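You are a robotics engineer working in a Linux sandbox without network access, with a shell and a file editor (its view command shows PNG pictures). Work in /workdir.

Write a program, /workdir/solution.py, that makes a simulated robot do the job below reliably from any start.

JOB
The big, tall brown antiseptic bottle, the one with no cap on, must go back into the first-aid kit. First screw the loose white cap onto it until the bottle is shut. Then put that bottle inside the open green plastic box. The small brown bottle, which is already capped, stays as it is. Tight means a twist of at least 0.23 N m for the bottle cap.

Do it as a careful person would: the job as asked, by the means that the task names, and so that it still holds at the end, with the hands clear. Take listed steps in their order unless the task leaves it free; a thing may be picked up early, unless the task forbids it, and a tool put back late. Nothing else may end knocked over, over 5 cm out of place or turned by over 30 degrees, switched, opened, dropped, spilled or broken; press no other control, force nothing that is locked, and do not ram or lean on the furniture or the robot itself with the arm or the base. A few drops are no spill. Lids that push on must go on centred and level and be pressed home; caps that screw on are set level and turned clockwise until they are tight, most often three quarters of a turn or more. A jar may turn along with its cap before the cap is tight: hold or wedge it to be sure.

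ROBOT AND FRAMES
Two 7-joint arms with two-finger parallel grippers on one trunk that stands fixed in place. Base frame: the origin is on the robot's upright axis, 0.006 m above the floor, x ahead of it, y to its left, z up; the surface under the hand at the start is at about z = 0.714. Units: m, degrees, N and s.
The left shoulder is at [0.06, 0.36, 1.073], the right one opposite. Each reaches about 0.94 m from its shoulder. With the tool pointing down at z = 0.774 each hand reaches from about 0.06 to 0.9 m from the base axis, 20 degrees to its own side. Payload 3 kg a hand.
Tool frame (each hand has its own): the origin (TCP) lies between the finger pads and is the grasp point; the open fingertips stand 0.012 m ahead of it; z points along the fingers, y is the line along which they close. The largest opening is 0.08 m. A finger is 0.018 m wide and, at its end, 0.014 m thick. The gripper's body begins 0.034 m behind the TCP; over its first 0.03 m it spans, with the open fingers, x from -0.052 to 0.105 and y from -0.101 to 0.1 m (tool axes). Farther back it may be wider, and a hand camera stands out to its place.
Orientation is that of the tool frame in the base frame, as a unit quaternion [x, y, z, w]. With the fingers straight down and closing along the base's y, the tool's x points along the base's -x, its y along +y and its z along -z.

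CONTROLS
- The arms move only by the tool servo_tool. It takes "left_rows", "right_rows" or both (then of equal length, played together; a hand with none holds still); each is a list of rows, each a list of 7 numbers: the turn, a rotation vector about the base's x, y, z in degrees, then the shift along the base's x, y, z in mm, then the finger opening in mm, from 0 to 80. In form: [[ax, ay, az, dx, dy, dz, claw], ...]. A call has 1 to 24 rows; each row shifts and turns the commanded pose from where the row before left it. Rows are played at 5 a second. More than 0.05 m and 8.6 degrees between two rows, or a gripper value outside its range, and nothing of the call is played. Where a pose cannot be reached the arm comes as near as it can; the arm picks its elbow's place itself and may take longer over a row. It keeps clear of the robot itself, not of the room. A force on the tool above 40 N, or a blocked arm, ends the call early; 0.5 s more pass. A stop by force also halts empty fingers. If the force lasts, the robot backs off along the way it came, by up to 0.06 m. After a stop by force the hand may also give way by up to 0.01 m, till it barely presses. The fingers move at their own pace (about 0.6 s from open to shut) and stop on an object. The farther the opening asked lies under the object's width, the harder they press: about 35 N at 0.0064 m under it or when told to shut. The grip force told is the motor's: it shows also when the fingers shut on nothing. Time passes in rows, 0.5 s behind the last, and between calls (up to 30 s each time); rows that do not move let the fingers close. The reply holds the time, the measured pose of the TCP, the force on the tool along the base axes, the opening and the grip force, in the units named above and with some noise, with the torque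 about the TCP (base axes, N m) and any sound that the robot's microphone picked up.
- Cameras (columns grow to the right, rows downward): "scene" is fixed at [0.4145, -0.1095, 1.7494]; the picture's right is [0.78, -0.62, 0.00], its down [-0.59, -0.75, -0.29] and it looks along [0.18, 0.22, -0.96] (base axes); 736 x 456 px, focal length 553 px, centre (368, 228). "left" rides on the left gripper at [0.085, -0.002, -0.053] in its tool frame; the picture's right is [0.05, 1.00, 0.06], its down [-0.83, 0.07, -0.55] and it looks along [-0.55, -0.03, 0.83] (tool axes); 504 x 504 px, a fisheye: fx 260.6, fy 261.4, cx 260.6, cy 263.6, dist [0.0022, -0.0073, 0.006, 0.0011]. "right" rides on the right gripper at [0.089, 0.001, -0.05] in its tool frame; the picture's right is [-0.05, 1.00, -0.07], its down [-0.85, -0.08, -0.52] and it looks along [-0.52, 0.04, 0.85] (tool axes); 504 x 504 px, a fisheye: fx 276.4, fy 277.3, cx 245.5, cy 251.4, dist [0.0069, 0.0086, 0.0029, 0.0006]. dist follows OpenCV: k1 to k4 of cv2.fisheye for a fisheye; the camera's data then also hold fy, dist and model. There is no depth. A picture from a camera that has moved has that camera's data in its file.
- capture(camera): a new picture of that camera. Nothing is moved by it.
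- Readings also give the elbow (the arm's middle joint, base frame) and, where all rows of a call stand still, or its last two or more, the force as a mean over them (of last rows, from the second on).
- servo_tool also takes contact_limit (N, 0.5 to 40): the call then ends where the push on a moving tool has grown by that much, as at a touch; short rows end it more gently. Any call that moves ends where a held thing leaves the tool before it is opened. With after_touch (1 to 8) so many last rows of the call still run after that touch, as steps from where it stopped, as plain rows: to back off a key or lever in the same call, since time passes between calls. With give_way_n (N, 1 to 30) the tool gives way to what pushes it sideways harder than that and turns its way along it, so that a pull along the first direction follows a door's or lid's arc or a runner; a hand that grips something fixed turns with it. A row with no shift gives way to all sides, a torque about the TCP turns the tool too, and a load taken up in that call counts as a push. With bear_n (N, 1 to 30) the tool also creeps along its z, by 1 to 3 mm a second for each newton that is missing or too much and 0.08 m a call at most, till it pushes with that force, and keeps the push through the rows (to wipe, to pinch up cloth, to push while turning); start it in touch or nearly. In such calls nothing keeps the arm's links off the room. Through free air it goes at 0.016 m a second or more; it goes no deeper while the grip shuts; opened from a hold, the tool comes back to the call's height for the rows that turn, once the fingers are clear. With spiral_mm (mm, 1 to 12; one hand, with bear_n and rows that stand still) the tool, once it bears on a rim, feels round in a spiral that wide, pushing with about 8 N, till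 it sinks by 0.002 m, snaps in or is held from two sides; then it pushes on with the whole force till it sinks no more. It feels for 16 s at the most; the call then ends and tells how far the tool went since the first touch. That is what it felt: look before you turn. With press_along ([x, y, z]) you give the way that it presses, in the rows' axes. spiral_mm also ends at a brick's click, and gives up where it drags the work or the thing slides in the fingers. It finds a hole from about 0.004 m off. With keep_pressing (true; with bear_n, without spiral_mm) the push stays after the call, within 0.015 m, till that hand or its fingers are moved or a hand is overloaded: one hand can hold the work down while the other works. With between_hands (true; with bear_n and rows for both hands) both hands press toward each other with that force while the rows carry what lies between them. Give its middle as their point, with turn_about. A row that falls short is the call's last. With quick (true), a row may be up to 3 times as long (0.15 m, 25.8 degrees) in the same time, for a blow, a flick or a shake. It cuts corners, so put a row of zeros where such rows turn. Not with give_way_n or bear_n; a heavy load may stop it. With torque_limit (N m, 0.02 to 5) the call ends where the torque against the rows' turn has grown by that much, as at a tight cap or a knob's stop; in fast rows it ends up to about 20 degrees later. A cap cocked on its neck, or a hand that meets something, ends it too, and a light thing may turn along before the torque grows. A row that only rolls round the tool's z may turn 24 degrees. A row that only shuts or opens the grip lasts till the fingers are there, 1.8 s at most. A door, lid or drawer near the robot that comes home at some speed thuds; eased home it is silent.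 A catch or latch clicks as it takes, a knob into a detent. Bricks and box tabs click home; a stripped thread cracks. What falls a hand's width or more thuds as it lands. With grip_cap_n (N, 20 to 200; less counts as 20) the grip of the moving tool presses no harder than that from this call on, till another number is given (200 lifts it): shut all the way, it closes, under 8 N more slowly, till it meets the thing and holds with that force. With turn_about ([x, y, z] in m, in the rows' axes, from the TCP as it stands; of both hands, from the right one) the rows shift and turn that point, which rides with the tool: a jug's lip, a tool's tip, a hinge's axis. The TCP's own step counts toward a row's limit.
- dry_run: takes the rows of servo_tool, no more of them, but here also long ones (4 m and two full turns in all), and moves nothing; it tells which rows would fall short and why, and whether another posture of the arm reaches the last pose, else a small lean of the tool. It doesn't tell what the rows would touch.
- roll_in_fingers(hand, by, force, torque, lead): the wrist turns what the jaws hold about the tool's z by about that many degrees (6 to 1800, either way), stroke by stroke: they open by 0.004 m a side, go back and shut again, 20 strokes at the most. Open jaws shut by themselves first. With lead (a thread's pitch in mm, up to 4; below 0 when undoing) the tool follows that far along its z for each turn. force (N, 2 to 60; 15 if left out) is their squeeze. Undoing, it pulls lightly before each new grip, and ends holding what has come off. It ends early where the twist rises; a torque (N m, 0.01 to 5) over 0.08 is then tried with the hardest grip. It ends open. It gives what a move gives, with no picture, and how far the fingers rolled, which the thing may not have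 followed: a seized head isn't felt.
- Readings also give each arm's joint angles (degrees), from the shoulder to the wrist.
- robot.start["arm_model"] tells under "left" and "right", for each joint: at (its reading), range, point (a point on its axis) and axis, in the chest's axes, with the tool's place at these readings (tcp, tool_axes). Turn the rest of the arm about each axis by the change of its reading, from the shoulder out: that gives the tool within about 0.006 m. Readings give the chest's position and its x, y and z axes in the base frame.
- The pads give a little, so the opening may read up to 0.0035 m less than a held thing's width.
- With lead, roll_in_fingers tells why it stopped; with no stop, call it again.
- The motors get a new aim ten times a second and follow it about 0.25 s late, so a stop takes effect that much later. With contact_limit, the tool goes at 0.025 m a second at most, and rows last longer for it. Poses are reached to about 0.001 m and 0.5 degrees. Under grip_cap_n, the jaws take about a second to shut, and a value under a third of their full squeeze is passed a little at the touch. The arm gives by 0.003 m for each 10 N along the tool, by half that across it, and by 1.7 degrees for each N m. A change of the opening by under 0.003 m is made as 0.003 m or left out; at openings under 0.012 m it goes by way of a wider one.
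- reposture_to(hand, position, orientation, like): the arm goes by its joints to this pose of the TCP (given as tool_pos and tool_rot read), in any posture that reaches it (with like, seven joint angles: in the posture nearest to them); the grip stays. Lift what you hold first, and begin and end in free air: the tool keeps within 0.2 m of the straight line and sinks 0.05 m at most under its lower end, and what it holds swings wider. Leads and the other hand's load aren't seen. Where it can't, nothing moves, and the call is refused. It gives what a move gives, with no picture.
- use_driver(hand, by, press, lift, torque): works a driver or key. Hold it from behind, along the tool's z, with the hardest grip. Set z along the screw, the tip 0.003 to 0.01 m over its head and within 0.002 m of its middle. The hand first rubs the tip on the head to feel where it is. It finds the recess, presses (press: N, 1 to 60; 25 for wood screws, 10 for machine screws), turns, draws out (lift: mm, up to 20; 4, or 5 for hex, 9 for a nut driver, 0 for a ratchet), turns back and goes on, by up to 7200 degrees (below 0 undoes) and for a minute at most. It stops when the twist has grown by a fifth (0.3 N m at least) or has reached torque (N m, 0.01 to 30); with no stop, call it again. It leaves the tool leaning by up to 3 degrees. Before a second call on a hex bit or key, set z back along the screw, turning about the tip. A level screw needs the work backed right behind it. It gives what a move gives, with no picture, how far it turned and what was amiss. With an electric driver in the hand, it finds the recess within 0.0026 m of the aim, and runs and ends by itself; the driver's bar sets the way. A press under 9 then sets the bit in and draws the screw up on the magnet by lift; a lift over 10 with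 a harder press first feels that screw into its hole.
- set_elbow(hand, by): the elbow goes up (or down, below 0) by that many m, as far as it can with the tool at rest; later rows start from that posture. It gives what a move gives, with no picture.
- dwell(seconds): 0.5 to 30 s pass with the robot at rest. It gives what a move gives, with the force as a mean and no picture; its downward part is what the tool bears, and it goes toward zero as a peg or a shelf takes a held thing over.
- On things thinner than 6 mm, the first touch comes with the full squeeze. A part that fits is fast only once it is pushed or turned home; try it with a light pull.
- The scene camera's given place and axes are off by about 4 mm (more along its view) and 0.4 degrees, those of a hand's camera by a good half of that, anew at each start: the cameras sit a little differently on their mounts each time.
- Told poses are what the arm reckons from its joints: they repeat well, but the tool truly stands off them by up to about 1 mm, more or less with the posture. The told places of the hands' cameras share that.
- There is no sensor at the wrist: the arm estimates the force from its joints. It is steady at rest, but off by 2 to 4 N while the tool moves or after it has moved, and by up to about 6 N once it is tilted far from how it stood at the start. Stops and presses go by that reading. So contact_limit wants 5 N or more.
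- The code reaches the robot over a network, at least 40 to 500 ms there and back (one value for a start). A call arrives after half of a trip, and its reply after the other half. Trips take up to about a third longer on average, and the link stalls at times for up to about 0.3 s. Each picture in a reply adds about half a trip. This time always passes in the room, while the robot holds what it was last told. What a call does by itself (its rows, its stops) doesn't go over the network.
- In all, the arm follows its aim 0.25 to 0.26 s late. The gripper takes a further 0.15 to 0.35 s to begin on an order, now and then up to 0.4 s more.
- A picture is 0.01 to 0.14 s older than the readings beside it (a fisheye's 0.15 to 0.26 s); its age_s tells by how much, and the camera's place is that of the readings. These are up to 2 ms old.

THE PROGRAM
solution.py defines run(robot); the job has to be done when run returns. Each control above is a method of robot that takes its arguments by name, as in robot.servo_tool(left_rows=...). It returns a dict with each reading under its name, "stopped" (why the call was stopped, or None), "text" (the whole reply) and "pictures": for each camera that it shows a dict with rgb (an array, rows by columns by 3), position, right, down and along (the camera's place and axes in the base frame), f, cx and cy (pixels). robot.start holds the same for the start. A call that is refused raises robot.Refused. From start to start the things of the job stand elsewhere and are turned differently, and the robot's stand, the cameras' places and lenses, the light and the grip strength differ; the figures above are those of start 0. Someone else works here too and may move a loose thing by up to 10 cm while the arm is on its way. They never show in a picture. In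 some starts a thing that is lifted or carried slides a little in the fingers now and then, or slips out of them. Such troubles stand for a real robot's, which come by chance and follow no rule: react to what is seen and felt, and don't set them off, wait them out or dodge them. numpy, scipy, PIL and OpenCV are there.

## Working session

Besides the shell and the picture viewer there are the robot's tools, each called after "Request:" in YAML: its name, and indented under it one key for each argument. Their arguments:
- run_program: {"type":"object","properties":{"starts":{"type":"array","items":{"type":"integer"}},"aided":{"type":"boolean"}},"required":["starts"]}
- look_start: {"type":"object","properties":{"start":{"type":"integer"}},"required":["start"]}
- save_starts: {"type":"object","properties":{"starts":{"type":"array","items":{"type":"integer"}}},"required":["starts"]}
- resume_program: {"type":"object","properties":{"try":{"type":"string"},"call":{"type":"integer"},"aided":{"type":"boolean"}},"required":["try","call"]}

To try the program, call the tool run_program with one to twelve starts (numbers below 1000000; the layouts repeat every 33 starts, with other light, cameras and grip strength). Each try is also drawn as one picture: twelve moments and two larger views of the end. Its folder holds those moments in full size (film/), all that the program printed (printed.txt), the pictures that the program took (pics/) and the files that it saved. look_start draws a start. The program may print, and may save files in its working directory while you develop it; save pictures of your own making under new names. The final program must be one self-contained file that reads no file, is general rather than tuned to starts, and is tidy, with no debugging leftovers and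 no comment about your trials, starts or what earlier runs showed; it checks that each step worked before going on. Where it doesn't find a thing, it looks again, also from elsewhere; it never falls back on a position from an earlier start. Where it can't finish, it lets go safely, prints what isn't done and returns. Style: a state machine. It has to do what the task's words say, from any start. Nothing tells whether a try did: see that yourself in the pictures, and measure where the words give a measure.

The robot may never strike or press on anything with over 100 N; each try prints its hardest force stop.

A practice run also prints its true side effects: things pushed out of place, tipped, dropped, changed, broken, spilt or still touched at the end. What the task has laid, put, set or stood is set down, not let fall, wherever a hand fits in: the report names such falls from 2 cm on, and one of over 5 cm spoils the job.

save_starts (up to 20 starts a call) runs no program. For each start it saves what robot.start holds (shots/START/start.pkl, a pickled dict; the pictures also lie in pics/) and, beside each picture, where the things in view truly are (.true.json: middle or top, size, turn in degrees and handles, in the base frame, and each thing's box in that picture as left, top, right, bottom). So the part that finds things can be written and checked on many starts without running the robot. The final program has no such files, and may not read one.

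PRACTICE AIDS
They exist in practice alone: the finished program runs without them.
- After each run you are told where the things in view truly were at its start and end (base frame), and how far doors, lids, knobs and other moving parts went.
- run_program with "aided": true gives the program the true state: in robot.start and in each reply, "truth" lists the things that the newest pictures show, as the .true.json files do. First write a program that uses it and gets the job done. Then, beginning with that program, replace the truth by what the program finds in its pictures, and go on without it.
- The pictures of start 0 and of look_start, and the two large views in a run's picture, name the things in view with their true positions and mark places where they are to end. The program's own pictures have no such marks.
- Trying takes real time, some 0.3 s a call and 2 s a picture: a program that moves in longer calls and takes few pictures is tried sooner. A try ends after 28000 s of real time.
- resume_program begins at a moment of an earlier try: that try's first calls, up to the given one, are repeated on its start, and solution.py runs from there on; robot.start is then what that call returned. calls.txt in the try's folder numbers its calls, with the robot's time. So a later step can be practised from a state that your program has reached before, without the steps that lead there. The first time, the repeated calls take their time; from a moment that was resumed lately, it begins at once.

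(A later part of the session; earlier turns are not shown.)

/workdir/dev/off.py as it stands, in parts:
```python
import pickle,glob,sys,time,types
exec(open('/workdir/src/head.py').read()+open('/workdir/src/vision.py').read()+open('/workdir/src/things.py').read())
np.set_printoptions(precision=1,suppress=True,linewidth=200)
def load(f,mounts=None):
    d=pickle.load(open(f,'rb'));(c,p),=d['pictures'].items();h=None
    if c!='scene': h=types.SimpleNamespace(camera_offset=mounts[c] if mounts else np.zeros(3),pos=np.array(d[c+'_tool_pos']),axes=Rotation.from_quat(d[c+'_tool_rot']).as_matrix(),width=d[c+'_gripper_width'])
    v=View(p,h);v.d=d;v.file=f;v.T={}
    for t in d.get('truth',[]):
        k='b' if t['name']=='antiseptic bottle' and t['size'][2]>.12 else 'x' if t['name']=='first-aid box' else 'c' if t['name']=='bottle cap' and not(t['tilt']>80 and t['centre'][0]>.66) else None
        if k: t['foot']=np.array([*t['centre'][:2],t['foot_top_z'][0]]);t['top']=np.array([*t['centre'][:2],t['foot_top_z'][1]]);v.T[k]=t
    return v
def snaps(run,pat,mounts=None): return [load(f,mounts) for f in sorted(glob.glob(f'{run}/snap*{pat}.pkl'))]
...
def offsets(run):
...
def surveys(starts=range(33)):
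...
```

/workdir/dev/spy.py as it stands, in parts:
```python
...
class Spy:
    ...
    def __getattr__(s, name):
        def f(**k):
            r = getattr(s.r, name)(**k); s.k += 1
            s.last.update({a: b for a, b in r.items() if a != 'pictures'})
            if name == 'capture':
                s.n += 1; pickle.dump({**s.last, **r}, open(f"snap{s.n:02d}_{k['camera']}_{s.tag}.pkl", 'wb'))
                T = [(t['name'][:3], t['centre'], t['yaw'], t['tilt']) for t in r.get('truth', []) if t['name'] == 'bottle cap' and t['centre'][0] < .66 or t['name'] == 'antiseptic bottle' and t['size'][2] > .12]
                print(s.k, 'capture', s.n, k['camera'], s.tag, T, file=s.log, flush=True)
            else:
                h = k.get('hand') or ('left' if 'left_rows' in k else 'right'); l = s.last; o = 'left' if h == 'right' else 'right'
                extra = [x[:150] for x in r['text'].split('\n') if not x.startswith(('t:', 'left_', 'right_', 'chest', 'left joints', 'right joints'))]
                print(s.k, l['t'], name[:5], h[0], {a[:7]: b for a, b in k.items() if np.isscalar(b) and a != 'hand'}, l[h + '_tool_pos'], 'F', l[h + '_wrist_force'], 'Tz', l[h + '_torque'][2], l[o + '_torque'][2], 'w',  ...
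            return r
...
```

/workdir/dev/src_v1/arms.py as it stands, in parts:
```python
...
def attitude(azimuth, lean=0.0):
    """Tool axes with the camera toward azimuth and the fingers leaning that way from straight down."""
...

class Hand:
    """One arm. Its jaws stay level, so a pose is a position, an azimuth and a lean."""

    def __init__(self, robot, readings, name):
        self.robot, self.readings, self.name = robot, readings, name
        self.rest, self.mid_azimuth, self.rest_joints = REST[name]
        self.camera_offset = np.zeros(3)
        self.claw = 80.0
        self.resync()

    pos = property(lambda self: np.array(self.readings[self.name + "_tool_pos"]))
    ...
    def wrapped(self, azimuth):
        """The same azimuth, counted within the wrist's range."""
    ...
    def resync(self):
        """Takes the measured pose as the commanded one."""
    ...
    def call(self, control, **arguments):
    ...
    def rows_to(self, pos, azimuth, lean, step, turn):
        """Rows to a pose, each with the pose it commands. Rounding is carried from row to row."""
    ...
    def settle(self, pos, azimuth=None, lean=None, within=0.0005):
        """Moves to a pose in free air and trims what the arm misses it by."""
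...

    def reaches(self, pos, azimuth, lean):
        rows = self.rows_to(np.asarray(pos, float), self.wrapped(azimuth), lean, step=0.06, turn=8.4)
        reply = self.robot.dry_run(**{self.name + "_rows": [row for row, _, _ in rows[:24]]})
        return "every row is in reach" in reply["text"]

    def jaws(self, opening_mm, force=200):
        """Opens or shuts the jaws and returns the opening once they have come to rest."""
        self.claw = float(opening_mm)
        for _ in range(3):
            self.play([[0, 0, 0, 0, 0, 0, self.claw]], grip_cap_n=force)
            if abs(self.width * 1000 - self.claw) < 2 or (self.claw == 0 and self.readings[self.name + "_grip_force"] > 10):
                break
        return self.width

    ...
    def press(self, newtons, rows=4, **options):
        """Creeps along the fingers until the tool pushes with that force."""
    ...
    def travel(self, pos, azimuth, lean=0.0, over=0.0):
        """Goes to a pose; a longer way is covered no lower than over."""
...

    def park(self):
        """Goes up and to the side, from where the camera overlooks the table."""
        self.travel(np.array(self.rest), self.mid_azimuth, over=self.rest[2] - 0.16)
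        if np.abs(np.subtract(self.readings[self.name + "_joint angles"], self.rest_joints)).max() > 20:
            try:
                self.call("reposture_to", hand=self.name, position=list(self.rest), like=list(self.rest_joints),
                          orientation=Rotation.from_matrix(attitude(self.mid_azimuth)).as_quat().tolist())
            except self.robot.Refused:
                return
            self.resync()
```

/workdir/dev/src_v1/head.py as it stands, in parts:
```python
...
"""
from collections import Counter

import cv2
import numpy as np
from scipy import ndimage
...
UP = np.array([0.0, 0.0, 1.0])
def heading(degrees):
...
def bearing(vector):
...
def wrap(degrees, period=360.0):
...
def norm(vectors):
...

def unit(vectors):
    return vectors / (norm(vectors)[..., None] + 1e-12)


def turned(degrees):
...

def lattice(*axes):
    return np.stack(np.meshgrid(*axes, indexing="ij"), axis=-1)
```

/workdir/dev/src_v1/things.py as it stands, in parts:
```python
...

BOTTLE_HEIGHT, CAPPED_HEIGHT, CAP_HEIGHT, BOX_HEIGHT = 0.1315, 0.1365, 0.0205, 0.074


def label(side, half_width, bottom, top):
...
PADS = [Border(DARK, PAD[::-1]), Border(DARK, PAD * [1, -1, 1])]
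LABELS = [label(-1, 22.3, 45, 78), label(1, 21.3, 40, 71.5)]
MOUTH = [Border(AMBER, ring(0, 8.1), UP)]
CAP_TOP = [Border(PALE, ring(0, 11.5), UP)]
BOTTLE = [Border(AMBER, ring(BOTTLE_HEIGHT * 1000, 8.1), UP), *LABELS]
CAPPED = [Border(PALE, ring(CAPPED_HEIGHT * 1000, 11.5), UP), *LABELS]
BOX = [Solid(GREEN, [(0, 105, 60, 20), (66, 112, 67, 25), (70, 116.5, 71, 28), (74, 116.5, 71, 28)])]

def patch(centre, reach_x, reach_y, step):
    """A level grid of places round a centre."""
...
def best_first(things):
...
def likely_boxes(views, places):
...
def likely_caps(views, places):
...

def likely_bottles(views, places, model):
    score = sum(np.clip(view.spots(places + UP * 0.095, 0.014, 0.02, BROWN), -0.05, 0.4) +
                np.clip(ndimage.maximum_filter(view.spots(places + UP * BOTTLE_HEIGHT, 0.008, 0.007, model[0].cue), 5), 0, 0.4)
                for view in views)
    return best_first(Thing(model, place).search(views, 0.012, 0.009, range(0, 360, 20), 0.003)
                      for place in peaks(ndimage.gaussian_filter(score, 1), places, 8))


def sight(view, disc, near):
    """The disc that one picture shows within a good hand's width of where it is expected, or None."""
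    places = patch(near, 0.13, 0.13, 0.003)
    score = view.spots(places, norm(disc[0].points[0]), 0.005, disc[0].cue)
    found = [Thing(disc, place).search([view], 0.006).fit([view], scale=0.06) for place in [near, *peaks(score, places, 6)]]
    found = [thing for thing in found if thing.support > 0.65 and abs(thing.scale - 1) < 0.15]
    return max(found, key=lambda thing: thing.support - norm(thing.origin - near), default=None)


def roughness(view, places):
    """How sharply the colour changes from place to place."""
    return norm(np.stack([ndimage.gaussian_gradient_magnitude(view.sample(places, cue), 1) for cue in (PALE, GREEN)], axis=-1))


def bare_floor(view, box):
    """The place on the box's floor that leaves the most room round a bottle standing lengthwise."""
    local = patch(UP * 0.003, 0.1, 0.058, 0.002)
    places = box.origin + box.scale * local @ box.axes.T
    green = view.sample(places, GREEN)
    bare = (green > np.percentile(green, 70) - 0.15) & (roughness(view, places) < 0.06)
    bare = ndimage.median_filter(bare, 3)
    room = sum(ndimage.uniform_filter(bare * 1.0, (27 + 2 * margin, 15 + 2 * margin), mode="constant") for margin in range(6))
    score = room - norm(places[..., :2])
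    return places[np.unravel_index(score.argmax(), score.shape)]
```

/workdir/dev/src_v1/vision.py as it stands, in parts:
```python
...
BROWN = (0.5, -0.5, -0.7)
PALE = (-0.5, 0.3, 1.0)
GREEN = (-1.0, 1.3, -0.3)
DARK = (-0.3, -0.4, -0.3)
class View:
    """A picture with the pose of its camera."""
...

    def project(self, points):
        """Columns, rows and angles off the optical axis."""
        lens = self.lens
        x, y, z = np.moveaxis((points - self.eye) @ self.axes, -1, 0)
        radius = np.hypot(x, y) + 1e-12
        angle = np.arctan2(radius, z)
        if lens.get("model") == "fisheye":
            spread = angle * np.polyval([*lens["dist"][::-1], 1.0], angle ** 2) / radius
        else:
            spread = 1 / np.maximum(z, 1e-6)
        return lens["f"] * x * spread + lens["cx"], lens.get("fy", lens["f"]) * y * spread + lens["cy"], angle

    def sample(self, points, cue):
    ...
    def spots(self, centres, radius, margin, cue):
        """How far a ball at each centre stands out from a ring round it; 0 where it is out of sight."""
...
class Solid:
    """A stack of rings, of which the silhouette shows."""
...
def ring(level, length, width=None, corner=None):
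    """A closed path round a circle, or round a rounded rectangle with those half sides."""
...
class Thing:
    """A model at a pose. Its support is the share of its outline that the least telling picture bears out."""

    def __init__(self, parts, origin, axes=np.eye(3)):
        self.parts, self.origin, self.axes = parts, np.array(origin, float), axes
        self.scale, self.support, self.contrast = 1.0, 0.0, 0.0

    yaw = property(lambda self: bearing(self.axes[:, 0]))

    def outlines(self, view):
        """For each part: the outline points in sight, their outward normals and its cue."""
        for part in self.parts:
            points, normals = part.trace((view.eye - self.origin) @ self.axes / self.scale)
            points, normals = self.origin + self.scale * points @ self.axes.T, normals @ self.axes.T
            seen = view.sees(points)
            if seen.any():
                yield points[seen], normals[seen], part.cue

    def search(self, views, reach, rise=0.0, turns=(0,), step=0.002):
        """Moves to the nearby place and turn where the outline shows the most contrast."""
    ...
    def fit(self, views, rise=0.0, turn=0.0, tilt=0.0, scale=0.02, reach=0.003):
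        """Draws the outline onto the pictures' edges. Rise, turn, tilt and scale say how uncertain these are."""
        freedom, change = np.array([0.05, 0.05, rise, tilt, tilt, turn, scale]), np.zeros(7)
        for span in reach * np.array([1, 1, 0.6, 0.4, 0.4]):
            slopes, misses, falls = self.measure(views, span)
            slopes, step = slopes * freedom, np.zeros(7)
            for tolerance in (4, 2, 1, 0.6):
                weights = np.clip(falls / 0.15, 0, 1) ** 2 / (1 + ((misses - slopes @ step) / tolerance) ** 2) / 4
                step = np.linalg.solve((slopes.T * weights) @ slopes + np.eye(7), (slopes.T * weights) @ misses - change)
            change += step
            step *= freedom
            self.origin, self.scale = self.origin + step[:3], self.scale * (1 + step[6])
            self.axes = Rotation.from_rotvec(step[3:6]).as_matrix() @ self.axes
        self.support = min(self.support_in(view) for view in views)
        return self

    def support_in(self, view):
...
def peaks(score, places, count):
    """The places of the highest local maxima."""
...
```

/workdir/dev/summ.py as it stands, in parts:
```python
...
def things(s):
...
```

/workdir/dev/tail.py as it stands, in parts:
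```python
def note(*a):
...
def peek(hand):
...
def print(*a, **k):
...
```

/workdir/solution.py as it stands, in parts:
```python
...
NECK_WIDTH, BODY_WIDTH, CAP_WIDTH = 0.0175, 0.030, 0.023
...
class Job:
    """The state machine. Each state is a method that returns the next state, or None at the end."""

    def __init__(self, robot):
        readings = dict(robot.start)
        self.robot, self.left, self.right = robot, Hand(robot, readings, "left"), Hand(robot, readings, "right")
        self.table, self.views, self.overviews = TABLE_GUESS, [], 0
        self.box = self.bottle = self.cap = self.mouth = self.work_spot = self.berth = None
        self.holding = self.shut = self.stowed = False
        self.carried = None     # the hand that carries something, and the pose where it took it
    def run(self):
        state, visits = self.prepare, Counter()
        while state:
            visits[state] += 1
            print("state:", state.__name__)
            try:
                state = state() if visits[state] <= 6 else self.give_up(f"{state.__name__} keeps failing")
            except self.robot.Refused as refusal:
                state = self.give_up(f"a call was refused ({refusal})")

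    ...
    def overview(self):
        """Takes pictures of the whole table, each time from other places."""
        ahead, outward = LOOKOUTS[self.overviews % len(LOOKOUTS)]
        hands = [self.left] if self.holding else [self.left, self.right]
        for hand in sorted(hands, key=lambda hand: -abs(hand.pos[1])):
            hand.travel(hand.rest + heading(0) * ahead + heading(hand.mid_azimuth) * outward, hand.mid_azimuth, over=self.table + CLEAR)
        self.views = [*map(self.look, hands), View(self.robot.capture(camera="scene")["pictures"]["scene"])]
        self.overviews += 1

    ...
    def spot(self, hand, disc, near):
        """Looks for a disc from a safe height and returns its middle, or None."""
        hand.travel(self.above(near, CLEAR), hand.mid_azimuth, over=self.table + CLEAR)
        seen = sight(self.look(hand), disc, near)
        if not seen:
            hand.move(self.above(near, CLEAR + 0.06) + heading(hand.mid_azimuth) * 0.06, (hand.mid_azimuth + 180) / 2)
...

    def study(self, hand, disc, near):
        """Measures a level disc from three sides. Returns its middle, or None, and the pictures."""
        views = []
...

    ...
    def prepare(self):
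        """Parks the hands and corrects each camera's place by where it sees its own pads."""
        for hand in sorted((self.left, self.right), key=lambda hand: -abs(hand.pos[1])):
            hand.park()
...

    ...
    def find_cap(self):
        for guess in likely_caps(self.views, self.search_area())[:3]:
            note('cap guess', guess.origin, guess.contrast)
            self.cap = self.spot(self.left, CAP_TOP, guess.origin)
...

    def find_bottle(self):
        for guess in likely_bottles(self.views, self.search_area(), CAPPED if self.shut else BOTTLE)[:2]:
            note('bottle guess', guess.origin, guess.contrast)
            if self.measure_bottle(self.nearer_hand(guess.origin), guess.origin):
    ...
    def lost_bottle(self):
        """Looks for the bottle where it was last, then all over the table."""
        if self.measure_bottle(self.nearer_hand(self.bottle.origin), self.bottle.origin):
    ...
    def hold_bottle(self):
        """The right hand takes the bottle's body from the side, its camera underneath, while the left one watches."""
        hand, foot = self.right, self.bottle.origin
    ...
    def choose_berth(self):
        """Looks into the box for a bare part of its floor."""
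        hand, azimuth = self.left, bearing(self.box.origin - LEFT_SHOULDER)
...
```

View /tmp/a.png

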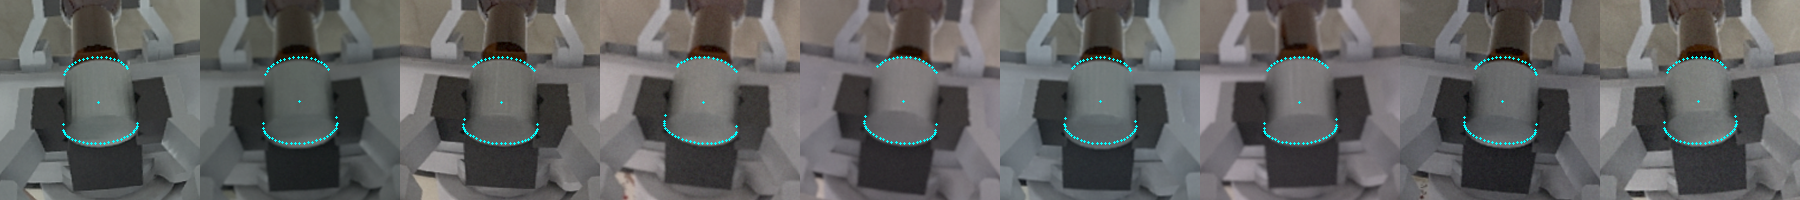

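```bash
cd /workdir && python3 - <<'E'
import re
def sub(path,a,b,n=1):
    s=open(path).read();assert a in s,(path,a);open(path,'w').write(s.replace(a,b) if n==0 else s.replace(a,b,n))
sub('src/head.py',"from collections import Counter\n","from collections import Counter\nfrom copy import copy\nfrom typing import NamedTuple\n")
sub('src/head.py',"def unit(vectors):",'''def apart(places, other):
    """The level distance."""
    return norm((places - other)[..., :2])


def unit(vectors):''')
sub('src/head.py',"def lattice(",'''def laid(degrees):
    """The axes of a thing that lies with its top toward that heading."""
    return np.column_stack([heading(degrees + 90), UP, heading(degrees)])


def lattice(''')
# arms
sub('src/arms.py','''class Hand:
    """One arm. Its jaws stay level, so a pose is a position, an azimuth and a lean."""
''','''class Pose(NamedTuple):
    """A pose of the tool in which the jaws close along a level line."""
    pos: np.ndarray
    azimuth: float
    lean: float = 0.0

    @property
    def axes(self):
        return attitude(self.azimuth, self.lean)

    def raised(self, height):
        return self._replace(pos=self.pos + UP * height)

    def backed(self, distance):
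        return self._replace(pos=self.pos - self.axes[:, 2] * distance)


class Hand:
    """One arm. While it carries something, taken_at is the pose where it took it."""
''')
sub('src/arms.py',"        self.claw = 80.0\n","        self.claw, self.taken_at = 80.0, None\n")
s=open('src/arms.py').read()
a=s.index("    def reaches(");b=s.index("    def jaws(")
s=s[:a]+'''    def reaches(self, *poses):
        ghost, rows = copy(self), []
        for pos, azimuth, lean in poses:
            rows += ghost.rows_to(pos, self.wrapped(azimuth), lean, step=0.2, turn=50)
            (_, ghost.goal, ghost.goal_axes), ghost.azimuth, ghost.lean = rows[-1], self.wrapped(azimuth), lean
        return "every row is in reach" in self.robot.dry_run(**{self.name + "_rows": [row for row, _, _ in rows]})["text"]

'''+s[b:]
s=s.replace('''    def park(self):
        """Goes up and to the side, from where the camera overlooks the table."""
''','''    def pick_up(self, grip, size, force=200):
        """Goes along the fingers to a pose and shuts them. If they hold nothing of that size, they draw back again."""
        self.claw = min(80.0, round(size * 1000) + 30.0)
        there = norm(self.goal - grip.pos) < 0.002 or self.move(*grip.backed(0.03)) and self.move(*grip, step=0.005, contact_limit=12)
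        if there and abs(self.grip(size, force) - size) < 0.004:
            self.taken_at = grip
            return True
        self.let_go()
        return False

    def carry(self, rest, lift):
        """Lifts the load and brings it over a pose. Returns whether it got there in the fingers."""
        return self.move(*self.taken_at.raised(lift), step=min(0.025, lift / 4)) and self.move(*rest.raised(lift), step=0.015, turn=6)

    def set_down(self, rest):
        """Lowers the load, if it is still held, until it rests at about that pose, and lets go."""
        if self.width > 0.008 and self.move([*rest.pos[:2], self.goal[2]], rest.azimuth, rest.lean, step=0.015):
            if self.goal[2] < rest.pos[2] + 0.035 or self.move(*rest.raised(0.03), step=0.015):
                self.move(*rest.raised(-0.001), step=0.002, contact_limit=8)
        self.let_go()

    def let_go(self):
        self.jaws(min(80, round(self.width * 1000) + 24))
        self.move(self.goal - self.goal_axes[:, 2] * 0.06, step=0.015)
        self.claw, self.taken_at = 80.0, None

    def park(self):
        """Goes up and to the side, from where the camera overlooks the table."""
        if norm(self.goal - self.rest) < 0.002:
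            return
''')
open('src/arms.py','w').write(s)
# vision
sub('src/vision.py',"GREEN = (","GREY = (-1.3, 0.0, 1.3)\nGREEN = (")
sub('src/vision.py',"    def project(self, points):",'''    def since(self, earlier):
        """A picture that is dark where this one differs from an earlier one of the same fixed camera."""
        view, change = copy(self), self.tone - earlier.tone
        view.tone, view.maps = -cv2.GaussianBlur(np.abs(change - np.median(change, axis=(0, 1))), (0, 0), 1.5), {}
        return view

    def project(self, points):''')
sub('src/vision.py','''    """A model at a pose. Its support is the share of its outline that the least telling picture bears out."""''','''    """A model at a pose. Its support is the share of its outline that each picture bears out."""''')
sub('src/vision.py',"self.scale, self.support, self.contrast = 1.0, 0.0, 0.0","self.scale, self.support, self.contrast = 1.0, np.zeros(1), 0.0")
sub('src/vision.py',"self.support = min(self.support_in(view) for view in views)","self.support = np.array([self.support_in(view) for view in views])")
sub('src/vision.py',"    yaw = property(lambda self: bearing(self.axes[:, 0]))\n","""    yaw = property(lambda self: bearing(self.axes[:, 0]))
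    axis = property(lambda self: self.axes[:, 2])
    upright = property(lambda self: self.axis[2] > 0.5)
    lying = property(lambda self: abs(self.axis[2]) <= 0.5)
""")
# things
sub('src/things.py',"BOX = [Solid","""CAP = [Solid(GREY, [(-10.25, 11.5), (10.25, 11.5)])]
FALLEN = [Solid(BROWN, [(1, 23, 12, 10), (4, 24.5, 13.5, 11), (84, 24.5, 13.5, 11), (93, 22, 13, 11), (101, 17, 11.5, 10),
                        (109, 8.5, 8.5, 8.5), (116, 8.5, 8.5, 8.5)]), *LABELS]
BOX = [Solid""")
sub('src/things.py',"thing.support > 0.65","thing.support[0] > 0.65")
sub('src/things.py',"thing.support - norm","thing.support[0] - norm")
sub('src/things.py',"def likely_bottles(",'''def strayed_caps(views, changes, places):
    """Places where a cap may have come to rest, on any face."""
    places = places + UP * CAP_HEIGHT / 2
    score = sum(np.clip(ndimage.maximum_filter(view.spots(places, 0.013, 0.007, GREY), 3), 0, 0.25) for view in views)
    score += np.clip(5 * changes.spots(places, 0.012, 0.014, DARK), 0, 1)
    return peaks(ndimage.gaussian_filter(score, 1), places, 6)


def cap_pose(views, near):
    """The loose cap that pictures from several sides show within a good hand's width of a place, or None."""
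    places = patch(near, 0.12, 0.12, 0.003)
    score = sum(np.clip(view.spots(places, 0.013, 0.007, GREY), 0, 0.25) for view in views)
    options = [Thing(CAP, place, axes).search(views, 0.012, 0.012, (-15, 0, 15), 0.003).fit(views, rise=0.01, turn=0.2, scale=0)
               for place in [near, *peaks(ndimage.gaussian_filter(score, 1), places, 3)]
               for axes in [np.eye(3), *map(laid, range(0, 180, 45))]]
    cap = max(options, key=lambda option: option.support.mean())
    view = max(views, key=lambda view: abs(unit(view.eye - cap.origin) @ cap.axis))
    end = np.sign((view.eye - cap.origin) @ cap.axis)
    middle, rim = (np.median(view.sample(cap.origin + ring(end * 10.25, radius) @ cap.axes.T / 1000, DARK)) for radius in (5, 10.3))
    hollow = middle > rim + 0.21
    if hollow == (end > 0):
        cap.axes = cap.axes * [1, -1, -1]
    note('cap pose', cap.origin, cap.axis, cap.support, middle - rim, sorted(o.support.mean() for o in options)[-8:])
    return cap if cap.support.mean() > 0.55 else None


def likely_bottles(''')
sub('src/things.py',"def sight(",'''def likely_fallen_bottle(views, changes, places):
    places = places + UP * BODY_WIDTH / 2
    score = ndimage.gaussian_filter(np.clip(changes.sample(places, DARK), 0, 0.5), 5)
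    return best_first(Thing(FALLEN, place - heading(way) * BODY_MIDDLE, laid(way)).search(views, 0.04, step=0.005)
                      for place in peaks(score + 1e-6, places, 8) for way in range(0, 360, 15))[0]


def fallen_bottle(views, guess):
    """The bottle that lies about as guessed, with either label up, or None."""
    options = [Thing(FALLEN, guess.origin, guess.axes @ turned(roll)).search(views, 0.018, 0.009, (-8, -4, 0, 4, 8), 0.003)
               .fit(views, rise=0.01, turn=0.2, tilt=0.05, scale=0) for roll in (0, 180)]
    bottle = max(options, key=lambda option: option.support.mean())
    note('fallen', bottle.origin, bottle.axis, bottle.support)
    return bottle if bottle.support.mean() > 0.4 else None


def sight(''')
sub('src/things.py',"0.1315, 0.1365, 0.0205, 0.074\n","0.1315, 0.1365, 0.0205, 0.074\nNECK_WIDTH, CAP_WIDTH, BODY_WIDTH, BODY_LENGTH, BODY_MIDDLE = 0.0175, 0.023, 0.030, 0.052, 0.055\n")
sub('src/things.py',"def bare_floor(",'''def bare_table(views, wanted, bottle):
    """The place near a wanted one that has the least round it, the bottle aside."""
    places = patch(wanted, 0.12, 0.12, 0.004)
    taken = (np.median([roughness(view, places) for view in views], axis=0) > 0.08) & (apart(places, bottle) > 0.08)
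    cost = ndimage.uniform_filter(taken * 1.0, 35) + apart(places, wanted) + (apart(places, wanted) > 0.04)
    return places[np.unravel_index(cost.argmin(), cost.shape)]


def outside(box, points):
    """How far points lie outside the box; below 0 within it."""
    return np.max(np.abs((points - box.origin) @ box.axes) - [0.117, 0.071, BOX_HEIGHT], axis=-1)


def bare_floor(''')
E
cat > src/job.py <<'E'


# ---------------------------------------------------------------- the job

TABLE_GUESS = 0.72          # only until the cameras have measured it
CLEAR = 0.23                # above the table: here a hand passes over everything, the other hand's hold included
ELBOW_ROOM = 0.19           # between the standing bottle and a hand that works down at the table
LOWEST = 0.0135             # of the TCP above the table, with the fingers straight down
LOWEST_LEANING = 0.017
SEATED_HEIGHT = 0.140       # of the cap's top when it rests on the thread
TIGHT = 0.23                # N m
CAP_FORCE = 25              # N: enough to turn the cap, and gentle on its thin wall
CARRY_LEAN = 40.0           # lengthens the reach toward the box
TIPPING = 45.0              # the azimuth at which the left wrist leans freely both ways
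LEFT_SHOULDER = np.array([0.06, 0.36, 1.073])
HULL = np.vstack([lattice([-0.05, 0.05], np.linspace(-0.1, 0.1, 5), [-0.034]).reshape(-1, 3), [0.105, 0, -0.034],
                  [0, 0.04, 0], [0, -0.04, 0]])

# Where pictures are taken. Lookouts: ahead of and outward from the resting poses. The others: swing, offset, height.
LOOKOUTS = ((0.0, 0.0), (-0.12, -0.1), (0.12, -0.05), (0.0, -0.17), (-0.1, 0.06))
CLOSE_ROUND = ((-40, 0.03, 0.10), (40, 0.03, 0.10), (0, 0.0, 0.075))
HIGH_ROUND = ((-70, 0.055, 0.16), (0, 0.055, 0.16), (70, 0.055, 0.16))


class Job:
    """The state machine. Each state is a method that returns the next state, or None at the end."""

    def __init__(self, robot):
        readings = dict(robot.start)
        self.robot, self.left, self.right = robot, Hand(robot, readings, "left"), Hand(robot, readings, "right")
        self.table, self.views, self.scenes = TABLE_GUESS, [], []
        self.box = self.bottle = self.cap = None
        self.work_spot = self.spare_spot = self.next_stand = self.mouth = self.cap_top = self.berth = None
        self.holding = self.shut = False

    def run(self):
        state, visits = self.prepare, Counter()
        while state:
            visits[state] += 1
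            print("state:", state.__name__)
            try:
                state = state() if visits[state] <= 12 or state == self.plan else self.give_up(f"{state.__name__} keeps failing")
            except self.robot.Refused as refusal:
                state = self.give_up(f"a call was refused ({refusal})")

    # ------------------------------------------------------------ looking

    def above(self, place, height):
        return np.array([place[0], place[1], self.table + height])

    def look(self, hand):
        hand.call("dwell", seconds=0.5)
        return View(self.robot.capture(camera=hand.name)["pictures"][hand.name], hand)

    def overview(self):
        """Takes pictures of the whole table, each time from other places."""
        ahead, outward = LOOKOUTS[len(self.scenes) % len(LOOKOUTS)]
        for hand in sorted((self.left, self.right), key=lambda hand: -abs(hand.pos[1])):
            lookout = hand.rest + heading(0) * ahead + heading(hand.mid_azimuth) * outward
            hand.travel(lookout, hand.mid_azimuth, over=self.table + CLEAR)
        self.views = [self.look(self.left), self.look(self.right), View(self.robot.capture(camera="scene")["pictures"]["scene"])]
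        self.scenes.append(self.views[-1])

    def search_area(self, beyond_box=-0.05):
        """The table from its near edge to about the box's middle."""
        near, far = 0.18, self.box.origin[0] + beyond_box
        return patch(np.array([(near + far) / 2, -0.08, self.table]), (far - near) / 2, 0.52, 0.004)

    def go_round(self, hand, near, stations):
        views = []
        for swing, offset, height in stations:
            azimuth = hand.mid_azimuth + swing
            hand.travel(near + heading(azimuth) * offset + UP * height, azimuth, over=self.table + CLEAR)
            views.append(self.look(hand))
        return views

    def spot(self, hand, disc, near):
        """Looks for a disc from a safe height and returns its middle, or None."""
        hand.travel(self.above(near, CLEAR), hand.mid_azimuth, over=self.table + CLEAR)
        seen = sight(self.look(hand), disc, near)
        if not seen:
            hand.move(self.above(near, CLEAR + 0.06) + heading(hand.mid_azimuth) * 0.06, (hand.mid_azimuth + 180) / 2)
            seen = sight(self.look(hand), disc, near)
        return seen.origin if seen else None

    def study(self, hand, disc, near):
        """Measures a level disc from three sides. Returns its middle, or None, and the pictures."""
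        views = self.go_round(hand, near, CLOSE_ROUND)
        thing = Thing(disc, near).search(views, 0.016, 0.018).fit(views, rise=0.02, scale=0.04)
        note('study', thing.origin, thing.scale, thing.support)
        return thing.origin if thing.support.min() > 0.5 and abs(thing.scale - 1) < 0.12 else None, views

    def measure_cap(self, near):
        """The loose cap near a place, or None. The cap in the box is the small bottle's."""
        near = self.above(near, CAP_HEIGHT / 2)
        cap = cap_pose(self.go_round(self.nearer_hand(near), near, HIGH_ROUND), near)
        return cap if cap and outside(self.box, cap.origin) > 0 else None

    def bottle_top(self):
        """The disc that tops the bottle now, its height and its width."""
        return (CAP_TOP, CAPPED_HEIGHT, CAP_WIDTH) if self.shut else (MOUTH, BOTTLE_HEIGHT, NECK_WIDTH)

    def measure_bottle(self, near):
        """The bottle that stands near a place, or None."""
        disc, height, _ = self.bottle_top()
        hand, top = self.nearer_hand(near), self.above(near, height)
        for _ in range(2):
            top = self.spot(hand, disc, top)
            if top is None:
                return None
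            exact, views = self.study(hand, disc, top)
            if exact is not None:
                foot, model = exact - UP * height, CAPPED if self.shut else BOTTLE
                turn = Thing(model, foot).search(views, 0, 0, range(0, 360, 4)).fit(views, turn=0.2, scale=0)
                note('bottle', foot, turn.yaw, turn.support)
                return Thing(model, foot, turn.axes)
        return None

    # ------------------------------------------------------------ moving

    def make_way(self, hand):
        (self.right if hand is self.left else self.left).park()
        return hand

    def nearer_hand(self, place):
        return self.make_way(self.left if place[1] > -0.1 else self.right)

    def approach(self, hand, grip):
        return hand.travel(*grip.backed(0.07).raised(0.01), over=self.table + CLEAR)

    def clears_box(self, pose):
        return outside(self.box, pose.pos + HULL @ pose.axes.T).min() > 0.005

    def choose_move(self, start, end, azimuths, turn):
        """The hand and its two poses for the easiest move that is in reach and clears the box, or None."""
        def strain(option):
            hand, *poses = option
            return sum(abs(pose.azimuth - hand.mid_azimuth) / 180 + pose.lean / 20 + 3 * apart(pose.pos, hand.rest) for pose in poses)

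        options = [(hand, Pose(start, hand.wrapped(azimuth), lean), Pose(end, hand.wrapped(azimuth + turn), lean))
                   for hand in (self.left, self.right) for azimuth in azimuths for lean in (0, 35)]
        for hand, grip, rest in sorted(options, key=strain):
            if self.clears_box(grip) and self.make_way(hand).reaches(grip.backed(0.07), grip, rest):
                return hand, grip, rest
        return None

    def fetch(self, thing, middle, width, sides, force):
        """Brings a thing to the spare spot; one that lies is turned so that it can be tipped up there."""
        turn = np.clip(wrap(TIPPING - bearing(thing.axis)), -120, 120) if thing.lying else 0
        azimuths = bearing(thing.axis) + np.arange(sides) * 360 / sides if thing.lying else range(0, 360, 45)
        move = self.choose_move(middle, self.above(self.spare_spot, LOWEST_LEANING), azimuths, turn)
        if move:
            hand, grip, rest = move
            passes_bottle = self.bottle.upright and apart(np.linspace(grip.pos, rest.pos), self.bottle.origin).min() < 0.15
            if self.approach(hand, grip) and hand.pick_up(grip, width, force):
                hand.set_down(rest if hand.carry(rest, 0.16 if passes_bottle else 0.03) else grip)
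                thing.origin = thing.origin + hand.let_go_at - grip.pos
        return bool(move)

    def release(self):
        """Ends the right hand's hold on the bottle."""
        hand = self.right
        hand.move(hand.goal + UP * 0.0015)
        hand.jaws(80)
        hand.move(hand.goal - hand.goal_axes[:, 2] * 0.08)
        hand.park()
        self.holding = False

    def stroke(self, height, turn, force):
        """Turns the cap clockwise by one stroke of the wrist. Returns the twist at its end, as both hands feel it."""
        hand, middle, grip = self.left, self.right.azimuth - 178, np.array([*self.cap_top[:2], height - 0.004])
        hand.claw = 34.0
        if norm(hand.goal - grip) > 0.005:
            hand.settle(grip, middle + turn / 2)
        hand.move(grip, middle + turn / 2)
        hand.jaws(0, force)
        hand.move(grip, middle - turn / 2, turn=5)
        loaded = hand.twist - self.right.twist
        hand.jaws(34)
        note('stroke', (loaded - hand.twist + self.right.twist) / 2, force, hand.width, hand.force, (hand.pos - grip) * 1000)
        return (loaded - hand.twist + self.right.twist) / 2

    # ------------------------------------------------------------ states that find things

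    def prepare(self):
        """Parks the hands and corrects each camera's place by where it sees its own pads."""
        for hand in sorted((self.left, self.right), key=lambda hand: -abs(hand.pos[1])):
            hand.park()
            view = View(self.look(hand).lens)
            pads = Thing(PADS, hand.pos, hand.axes).search([view], 0.008, 0.008).fit([view], 0.05, 0.005, 0.005, scale=0)
            if pads.support[0] > 0.7:
                hand.camera_offset = (hand.pos - pads.origin) @ hand.axes
            note('pads', hand.camera_offset, pads.support)
        return self.find_box

    def find_box(self):
        self.overview()
        for box in likely_boxes(self.views, patch(np.array([0.65, 0, self.table]), 0.39, 0.51, 0.015)):
            box.fit(self.views, rise=0.003, turn=0.2, scale=0.01, reach=0.012)
            note('box', box.origin, box.yaw, box.contrast, box.support)
            if box.support.max() > 0.45:
                self.box = box
                return self.plan
        return self.find_box

    def find_cap(self):
        area = self.search_area()
        if len(self.scenes) == 1:
            guesses = [guess.origin for guess in likely_caps(self.views, area)[:2]]
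        else:
            guesses = strayed_caps(self.views, self.scenes[-1].since(self.scenes[0]), area)
        for guess in guesses:
            note('cap guess', guess)
            self.cap = self.measure_cap(guess) if outside(self.box, guess) > 0 else None
            if self.cap:
                return self.plan
        self.overview()
        return self.find_cap

    def find_bottle(self):
        standing = likely_bottles(self.views, self.search_area(0.1 if self.shut else -0.05), CAPPED if self.shut else BOTTLE)[:2]
        fallen = []
        if len(self.scenes) > 1:
            fallen = [likely_fallen_bottle(self.views, self.scenes[-1].since(self.scenes[0]), self.search_area(0.1))]
        for guess in best_first(standing + fallen):
            note('bottle guess', guess.origin, guess.contrast, guess.axis)
            if guess.upright:
                self.bottle = self.measure_bottle(guess.origin)
            else:
                middle = guess.origin + guess.axis * BODY_MIDDLE
                self.bottle = fallen_bottle(self.go_round(self.nearer_hand(middle), middle, HIGH_ROUND), guess)
            if self.bottle:
                return self.plan
        self.overview()
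        return self.find_bottle

    def check_cap(self):
        """Looks for the loose cap where it was last, then all over the table."""
        if self.holding:
            self.release()
        self.cap = self.measure_cap(self.cap.origin)
        if not self.cap:
            self.overview()
        return self.plan

    def check_bottle(self):
        """Looks for the bottle where it was last, then all over the table."""
        if self.holding:
            self.release()
        self.bottle = self.measure_bottle(self.bottle.origin)
        if not self.bottle:
            self.overview()
        return self.plan

    def plan(self):
        """Chooses the next step by how the bottle and the cap were last seen."""
        if not self.cap:
            return self.find_cap
        if not self.bottle:
            return self.find_bottle
        if self.work_spot is None:
            return self.choose_spots
        foot = self.bottle.origin
        if self.shut and outside(self.box, foot + np.outer([0, CAPPED_HEIGHT], self.bottle.axis * [1, 1, 0])).max() < 0:
            return self.finish
        if self.bottle.lying:
            return self.raise_bottle if self.can_be_tipped(self.bottle) else self.fetch_bottle
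        if not self.shut and not self.cap_at_hand():
            return self.clear_cap
        if apart(foot, self.work_spot) > 0.03 or abs(wrap(self.bottle.yaw - 90, 180)) > 12:
            self.next_stand = self.work_spot
            return self.stand_bottle
        self.table = foot[2]
        return self.choose_berth if self.shut else self.hold_bottle

    def can_be_tipped(self, thing):
        return apart(thing.origin, self.spare_spot) < 0.08 and (not thing.lying or abs(wrap(bearing(thing.axis) - TIPPING)) < 50)

    def cap_at_hand(self):
        place = self.cap.origin
        return self.cap.upright and place[1] > self.work_spot[1] + 0.13 and self.clears_box(Pose(place, self.left.mid_azimuth))

    def choose_spots(self):
        """Chooses a bare spot in reach of both hands for the bottle, and a spare one beside it."""
        if self.bottle.upright:
            self.table = self.bottle.origin[2]
        wanted = self.above((0.45, np.clip(self.box.origin[1] - 0.17, -0.23, -0.08)), 0)
        self.work_spot = bare_table(self.views, wanted, self.bottle.origin)
        self.spare_spot = self.work_spot + heading(90) * 0.21
        note('spots', wanted, self.work_spot)
        return self.plan

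    # ------------------------------------------------------------ states that put right what has fallen

    def clear_cap(self):
        """Decides how to get at a cap that is not at hand: the bottle may have to stand aside first."""
        def has_room(place):
            return min(apart(place, self.cap.origin), apart(place, self.spare_spot)) > ELBOW_ROOM

        if has_room(self.bottle.origin):
            return self.tip_cap if self.can_be_tipped(self.cap) and not self.cap.upright else self.fetch_cap
        places = self.work_spot + np.outer(np.arange(0, 0.5, 0.02), heading(-90))
        self.next_stand = next(place for place in places if has_room(place + heading(90) * 0.01) and has_room(place - heading(90) * 0.01))
        return self.stand_bottle

    def fetch_cap(self):
        if not self.fetch(self.cap, self.cap.origin + UP * 0.005, CAP_WIDTH - 0.001, 4, CAP_FORCE):
            return self.give_up("the cap lies where no hand gets at it")
        return self.check_cap

    def tip_cap(self):
        """Tips the cap over its edge, from its top onto its side or from its side onto its rim."""
        hand = self.make_way(self.left)
        grip = Pose(self.above(self.cap.origin, LOWEST_LEANING), bearing(self.cap.axis) if self.cap.lying else TIPPING, -20)
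        rest = Pose(self.above(self.spare_spot, LOWEST_LEANING + 0.001), TIPPING, 50)
        if self.approach(hand, grip) and hand.pick_up(grip, CAP_WIDTH, CAP_FORCE):
            hand.set_down(rest if hand.carry(rest, 0.02) else grip)
            self.cap.origin = hand.let_go_at
        return self.check_cap

    def fetch_bottle(self):
        middle = self.bottle.origin + self.bottle.axis * BODY_MIDDLE + UP * 0.002
        if not self.fetch(self.bottle, middle, BODY_LENGTH, 2, 200):
            return self.give_up("the bottle lies where no hand gets at it")
        self.overview()
        return self.find_bottle

    def raise_bottle(self):
        """Takes the lying bottle by its top and swings it up about the edge of its foot."""
        hand, way = self.make_way(self.left), bearing(self.bottle.axis)
        _, height, width = self.bottle_top()
        edge = self.above(self.bottle.origin, 0)
        grip = Pose(edge + heading(way) * (height - 0.011) + UP * LOWEST_LEANING, way, -20)
        arm = (grip.pos - edge) @ grip.axes
        arc = [Pose(edge + attitude(way, lean) @ arm, way, lean) for lean in range(-5, 71, 15)]
        if self.approach(hand, grip) and hand.pick_up(grip, width):
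            hand.set_down(arc[-1] if all(hand.move(*pose.raised(0.002)) for pose in arc) else grip)
        return self.check_bottle

    # ------------------------------------------------------------ states that do the job

    def stand_bottle(self):
        """Stands the bottle on its next place with a narrow side toward the right hand."""
        disc, height, width = self.bottle_top()
        top, yaw = self.bottle.origin + UP * height, self.bottle.yaw
        move = self.choose_move(top - UP * 0.009, self.above(self.next_stand, height - 0.009), (yaw, yaw + 180), wrap(90 - yaw, 180))
        if not move:
            return self.give_up("the bottle is out of reach")
        hand, grip, rest = move
        self.approach(hand, grip)
        seen = sight(self.look(hand), disc, top)
        unmoved = apart(seen.origin, top) < 0.005 if seen else grip.lean > 0
        if unmoved and hand.pick_up(grip, width):
            arrived = hand.carry(rest, 0.025)
            peek(hand)
            hand.set_down(rest if arrived else grip)
            self.bottle.origin = hand.let_go_at
        return self.check_bottle

    def hold_bottle(self):
        """The right hand takes the bottle's body from the side, its camera underneath, while the left one watches."""
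        hand, foot = self.right, self.bottle.origin
        azimuth = 270 + wrap(self.bottle.yaw - 90, 180)
        grip = Pose(foot + heading(azimuth) * 0.014 + UP * 0.078, azimuth, -60)
        self.make_way(self.left).travel(self.above(foot, CLEAR), self.left.mid_azimuth, over=self.table + CLEAR)
        hand.move(*grip.backed(0.07).raised(0.1))
        hand.move(*grip.backed(0.07))
        seen = sight(self.look(self.left), MOUTH, foot + UP * BOTTLE_HEIGHT)
        if not seen or apart(seen.origin, foot) > 0.006 or not hand.pick_up(grip, BODY_WIDTH):
            hand.park()
            return self.check_bottle
        hand.move(*grip.raised(0.002))
        hand.move(*grip.raised(-0.0015))
        hand.taken_at, self.holding = None, True
        return self.measure_mouth

    def measure_mouth(self):
        self.mouth, _ = self.study(self.left, MOUTH, self.above(self.bottle.origin, BOTTLE_HEIGHT))
        return self.check_bottle if self.mouth is None else self.pick_cap

    def pick_cap(self):
        hand = self.left
        top = self.spot(hand, CAP_TOP, self.above(self.cap.origin, CAP_HEIGHT))
        if top is None:
            return self.check_cap
        self.cap.origin = top - UP * CAP_HEIGHT / 2
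        self.cap_top = self.study(hand, CAP_TOP, top)[0] if self.cap_at_hand() else None
        if self.cap_top is None:
            return self.check_cap
        grip = Pose(self.cap_top + UP * (LOWEST - CAP_HEIGHT), hand.mid_azimuth)
        hand.claw = 50.0
        hand.settle(*grip)
        if not hand.pick_up(grip, CAP_WIDTH, CAP_FORCE):
            return self.check_cap
        hand.taken_at = Pose(hand.pos, hand.azimuth)
        return self.seat_cap

    def seat_cap(self):
        """Lowers the cap over the neck. The fingers open only once it has gone down over it."""
        hand, grip = self.left, self.left.taken_at
        seat = grip._replace(pos=self.mouth + UP * (SEATED_HEIGHT - BOTTLE_HEIGHT) + (grip.pos - self.cap_top) * [0, 1, 1])
        hover = seat.raised(0.055)
        if (hand.move([*grip.pos[:2], hover.pos[2]], step=0.025) and hand.move(*hover, step=0.025)
                and hand.settle(*seat.raised(0.032), within=0.0003)):
            unslid = hand.pos + UP * (CAP_HEIGHT / 2 - LOWEST)
            slid = (unslid - Thing(CAP, unslid - UP * 0.007).search([self.look(hand)], 0, 0.009, step=0.001).origin)[2]
            level = seat.pos[2] + (slid if slid > 0.004 else 0)
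            hand.move(*seat.raised(-0.001), step=0.002, contact_limit=6)
            note('seat', (hand.pos - seat.pos) * 1000, hand.force, slid * 1000)
            if hand.pos[2] > level + 0.004 and hand.width > 0.008:
                hand.press(10, spiral_mm=3)
                note('spiral', (hand.pos - seat.pos) * 1000, hand.force)
            peek(hand)
            if hand.pos[2] < level + 0.007 or hand.width < 0.008:
                hand.let_go()
                return self.check_seat
            hand.move(*hover, step=0.01)
        hand.set_down(grip)
        self.cap.origin = hand.let_go_at
        return self.check_seat if apart(self.cap.origin, self.mouth) < 0.02 else self.check_cap

    def check_seat(self):
        for _ in range(2):
            self.cap_top, _ = self.study(self.left, CAP_TOP, self.mouth + UP * (SEATED_HEIGHT - BOTTLE_HEIGHT))
            if self.cap_top is not None:
                note('on neck', (self.cap_top - self.mouth) * 1000)
                return self.screw_cap
        self.cap.origin = self.mouth
        return self.check_cap

    def screw_cap(self):
        """Turns the cap stroke by stroke, gripping harder once it resists, until two strokes end on a tight twist."""
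        lowest, twists = self.mouth[2] + CAPPED_HEIGHT - BOTTLE_HEIGHT, np.zeros(0)
        while len(twists) < 14 and np.sum(twists > TIGHT + 0.04) < 2:
            height = max(self.cap_top[2] - 0.0005 * len(twists), lowest)
            force = CAP_FORCE + min(10, 4 * int(np.sum(twists > 0.17)))
            twists = np.append(twists, self.stroke(height, 64 - len(twists), force))
        self.left.let_go()
        print(f"The cap took a twist of {twists.max():.2f} N m.")
        return self.check_shut if twists.max() > TIGHT else self.check_seat

    def check_shut(self):
        """A cap that is tight but stands high is cocked on its thread: it is turned back and screwed on anew."""
        top, _ = self.study(self.left, CAP_TOP, self.cap_top)
        if top is None:
            return self.check_seat
        note('shut', (top - self.mouth) * 1000)
        self.shut = top[2] - self.mouth[2] < CAPPED_HEIGHT - BOTTLE_HEIGHT + 0.0018
        if self.shut:
            self.release()
            return self.choose_berth
        for _ in range(3):
            self.stroke(top[2], -60, CAP_FORCE + 15)
        self.left.let_go()
        return self.check_seat

    def choose_berth(self):
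        """Looks into the box for a bare part of its floor."""
        hand, azimuth = self.make_way(self.left), bearing(self.box.origin - LEFT_SHOULDER)
        lookout = self.above(self.box.origin, 0.21) - heading(azimuth) * 0.1 + heading(azimuth + 90) * 0.03
        hand.travel(lookout, azimuth, CARRY_LEAN, over=self.table + CLEAR)
        view = self.look(hand)
        box = sight_box(view, self.above(self.box.origin, 0), self.box.axes)
        if not box:
            return self.find_box
        self.box, self.berth = box, bare_floor(view, box)
        note('berth', (self.berth - box.origin) @ box.axes)
        return self.pick_bottle

    def pick_bottle(self):
        """Takes the bottle by its cap, so that it will stand lengthwise in the box."""
        hand, top = self.left, self.above(self.bottle.origin, CAPPED_HEIGHT)
        azimuth = 90 + wrap(self.bottle.yaw - self.box.yaw + bearing(self.berth - LEFT_SHOULDER) - 90, 180)
        self.approach(hand, Pose(top, azimuth, CARRY_LEAN).backed(0.01))
        seen = sight(self.look(hand), CAP_TOP, top)
        if seen and apart(seen.origin, top) < 0.008 and hand.pick_up(Pose(seen.origin - UP * 0.01, azimuth, CARRY_LEAN), CAP_WIDTH):
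            return self.stow_bottle
        return self.check_bottle

    def stow_bottle(self):
        hand, grip = self.left, self.left.taken_at
        rest = Pose(self.berth + UP * (grip.pos[2] - self.table - 0.003), bearing(self.berth - LEFT_SHOULDER), CARRY_LEAN)
        arrived = hand.carry(rest, BOX_HEIGHT + 0.028)
        box = sight_box(self.look(hand), self.box.origin, self.box.axes) if arrived else None
        if box and apart(box.origin, self.box.origin) < 0.012:
            hand.set_down(rest)
            return self.check_stowed
        hand.set_down(grip)
        self.bottle.origin = hand.let_go_at
        return self.check_bottle

    def check_stowed(self):
        hand = self.left
        hand.move(hand.goal + UP * 0.03)
        seen = sight(self.look(hand), CAP_TOP, self.berth + UP * CAPPED_HEIGHT)
        hand.move(hand.goal - heading(hand.azimuth) * 0.1 + UP * 0.05)
        if seen and apart(seen.origin, self.berth) < 0.03:
            return self.finish
        self.overview()
        return self.find_bottle

    def finish(self):
        self.left.park()
        self.right.park()
        print("Done: the bottle is shut and in the box.")

    def give_up(self, reason):
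        print(f"Stopped, as {reason}. Not done:", "" if self.shut else "the bottle is not shut;", "the bottle is not seen in the box.")
        try:
            for hand in (self.left, self.right):
                if hand.taken_at:
                    hand.set_down(hand.taken_at)
            if self.holding:
                self.left.let_go()
                self.release()
            self.left.park()
            self.right.park()
        except self.robot.Refused as refusal:
            print("The hands could not be cleared:", refusal)


def run(robot):
    Job(robot).run()
E
python3 - <<'E'
def sub(path,a,b,n=1):
    s=open(path).read();assert a in s,(path,a);open(path,'w').write(s.replace(a,b,n))
sub('/workdir/src/arms.py',"self.claw, self.taken_at = 80.0, None\n        self.resync()","self.claw, self.taken_at, self.let_go_at = 80.0, None, None\n        self.resync()")
sub('/workdir/src/arms.py',"    def let_go(self):\n","    def let_go(self):\n        self.let_go_at = self.pos\n")
sub('/workdir/src/things.py',"def roughness(",'''def sight_box(view, near, axes):
    """The box that one picture shows about where it is expected, or None."""
    box = Thing(BOX, near, axes).search([view], 0.12, 0, range(-30, 31, 6), 0.006).fit([view], turn=0.2, reach=0.008)
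    note('box', box.origin, box.yaw, box.support, box.scale)
    return box if box.support[0] > 0.45 else None


def roughness(''')
sub('/workdir/dev/off.py',"np.set_printoptions(","note=lambda *a:None\nnp.set_printoptions(")
sub('/workdir/dev/spy.py',"            if name == 'capture':","            if name == 'dry_run': print(s.k, 'dry', list(k), r['text'][:300].replace('\\n', ' '), file=s.log, flush=True)\n            elif name == 'capture':")
E
cat > /tmp/a.py <<'E'
exec(open('/workdir/dev/off.py').read())
for run in sorted(glob.glob('runs/014_*')):
    m=offsets(run);a=snaps(run,'choose_berth',m)
    if not a: continue
    v=snaps(run,'left_stow_bottle',m)[2];z=v.tool_pos[2]-.2265
    b=sight_box(a[0],np.array([*v.tool_pos[:2],z]),np.eye(3));t0=time.time();c=sight_box(v,b.origin,b.axes)
    print(run[-4:],c and (c.origin-b.origin)*1000,c and c.support,round(time.time()-t0,1))
out=[]
for n,V,T in surveys():
    if 'x' not in T or 'b' not in T: continue
    w=np.array([.45,np.clip(T['x']['centre'][1]-.17,-.23,-.08),T['b']['foot'][2]])
    out.append(f"{n}:{apart(bare_table(V,w,T['b']['foot']),w)*1000:.0f}")
print(*out)
E
python3 /tmp/a.py; dev/build.sh
```

```text
2000 [ 1.4 -0.6  0. ] [0.9] 0.1
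2001 [1.7 2.4 0. ] [1.] 0.1
2003 [ 1.5 -0.1  0. ] [0.9] 0.1
2004 [ 1.8 -2.2  0. ] [0.8] 0.1
2006 [1.1 0.  0. ] [0.9] 0.1
2007 [1.3 0.8 0. ] [0.9] 0.1
2008 [ 1.6 -1.3  0. ] [0.9] 0.1
2011 [1.5 0.4 0. ] [0.9] 0.1
100:0 114:0 116:0 129:0 151:0 159:0 205:4 317:0 423:0 555:0 0:0 1:0 2:20 3:0 4:0 5:0 6:0 7:0 8:0 9:0 10:0 11:0 12:0 13:0 14:0 15:0 16:0 17:0 18:0 19:0 20:0 21:0 22:0 23:0 24:0 25:0 26:0 27:0 28:0 29:0 30:0 31:32 32:0
1161 solution.py
```

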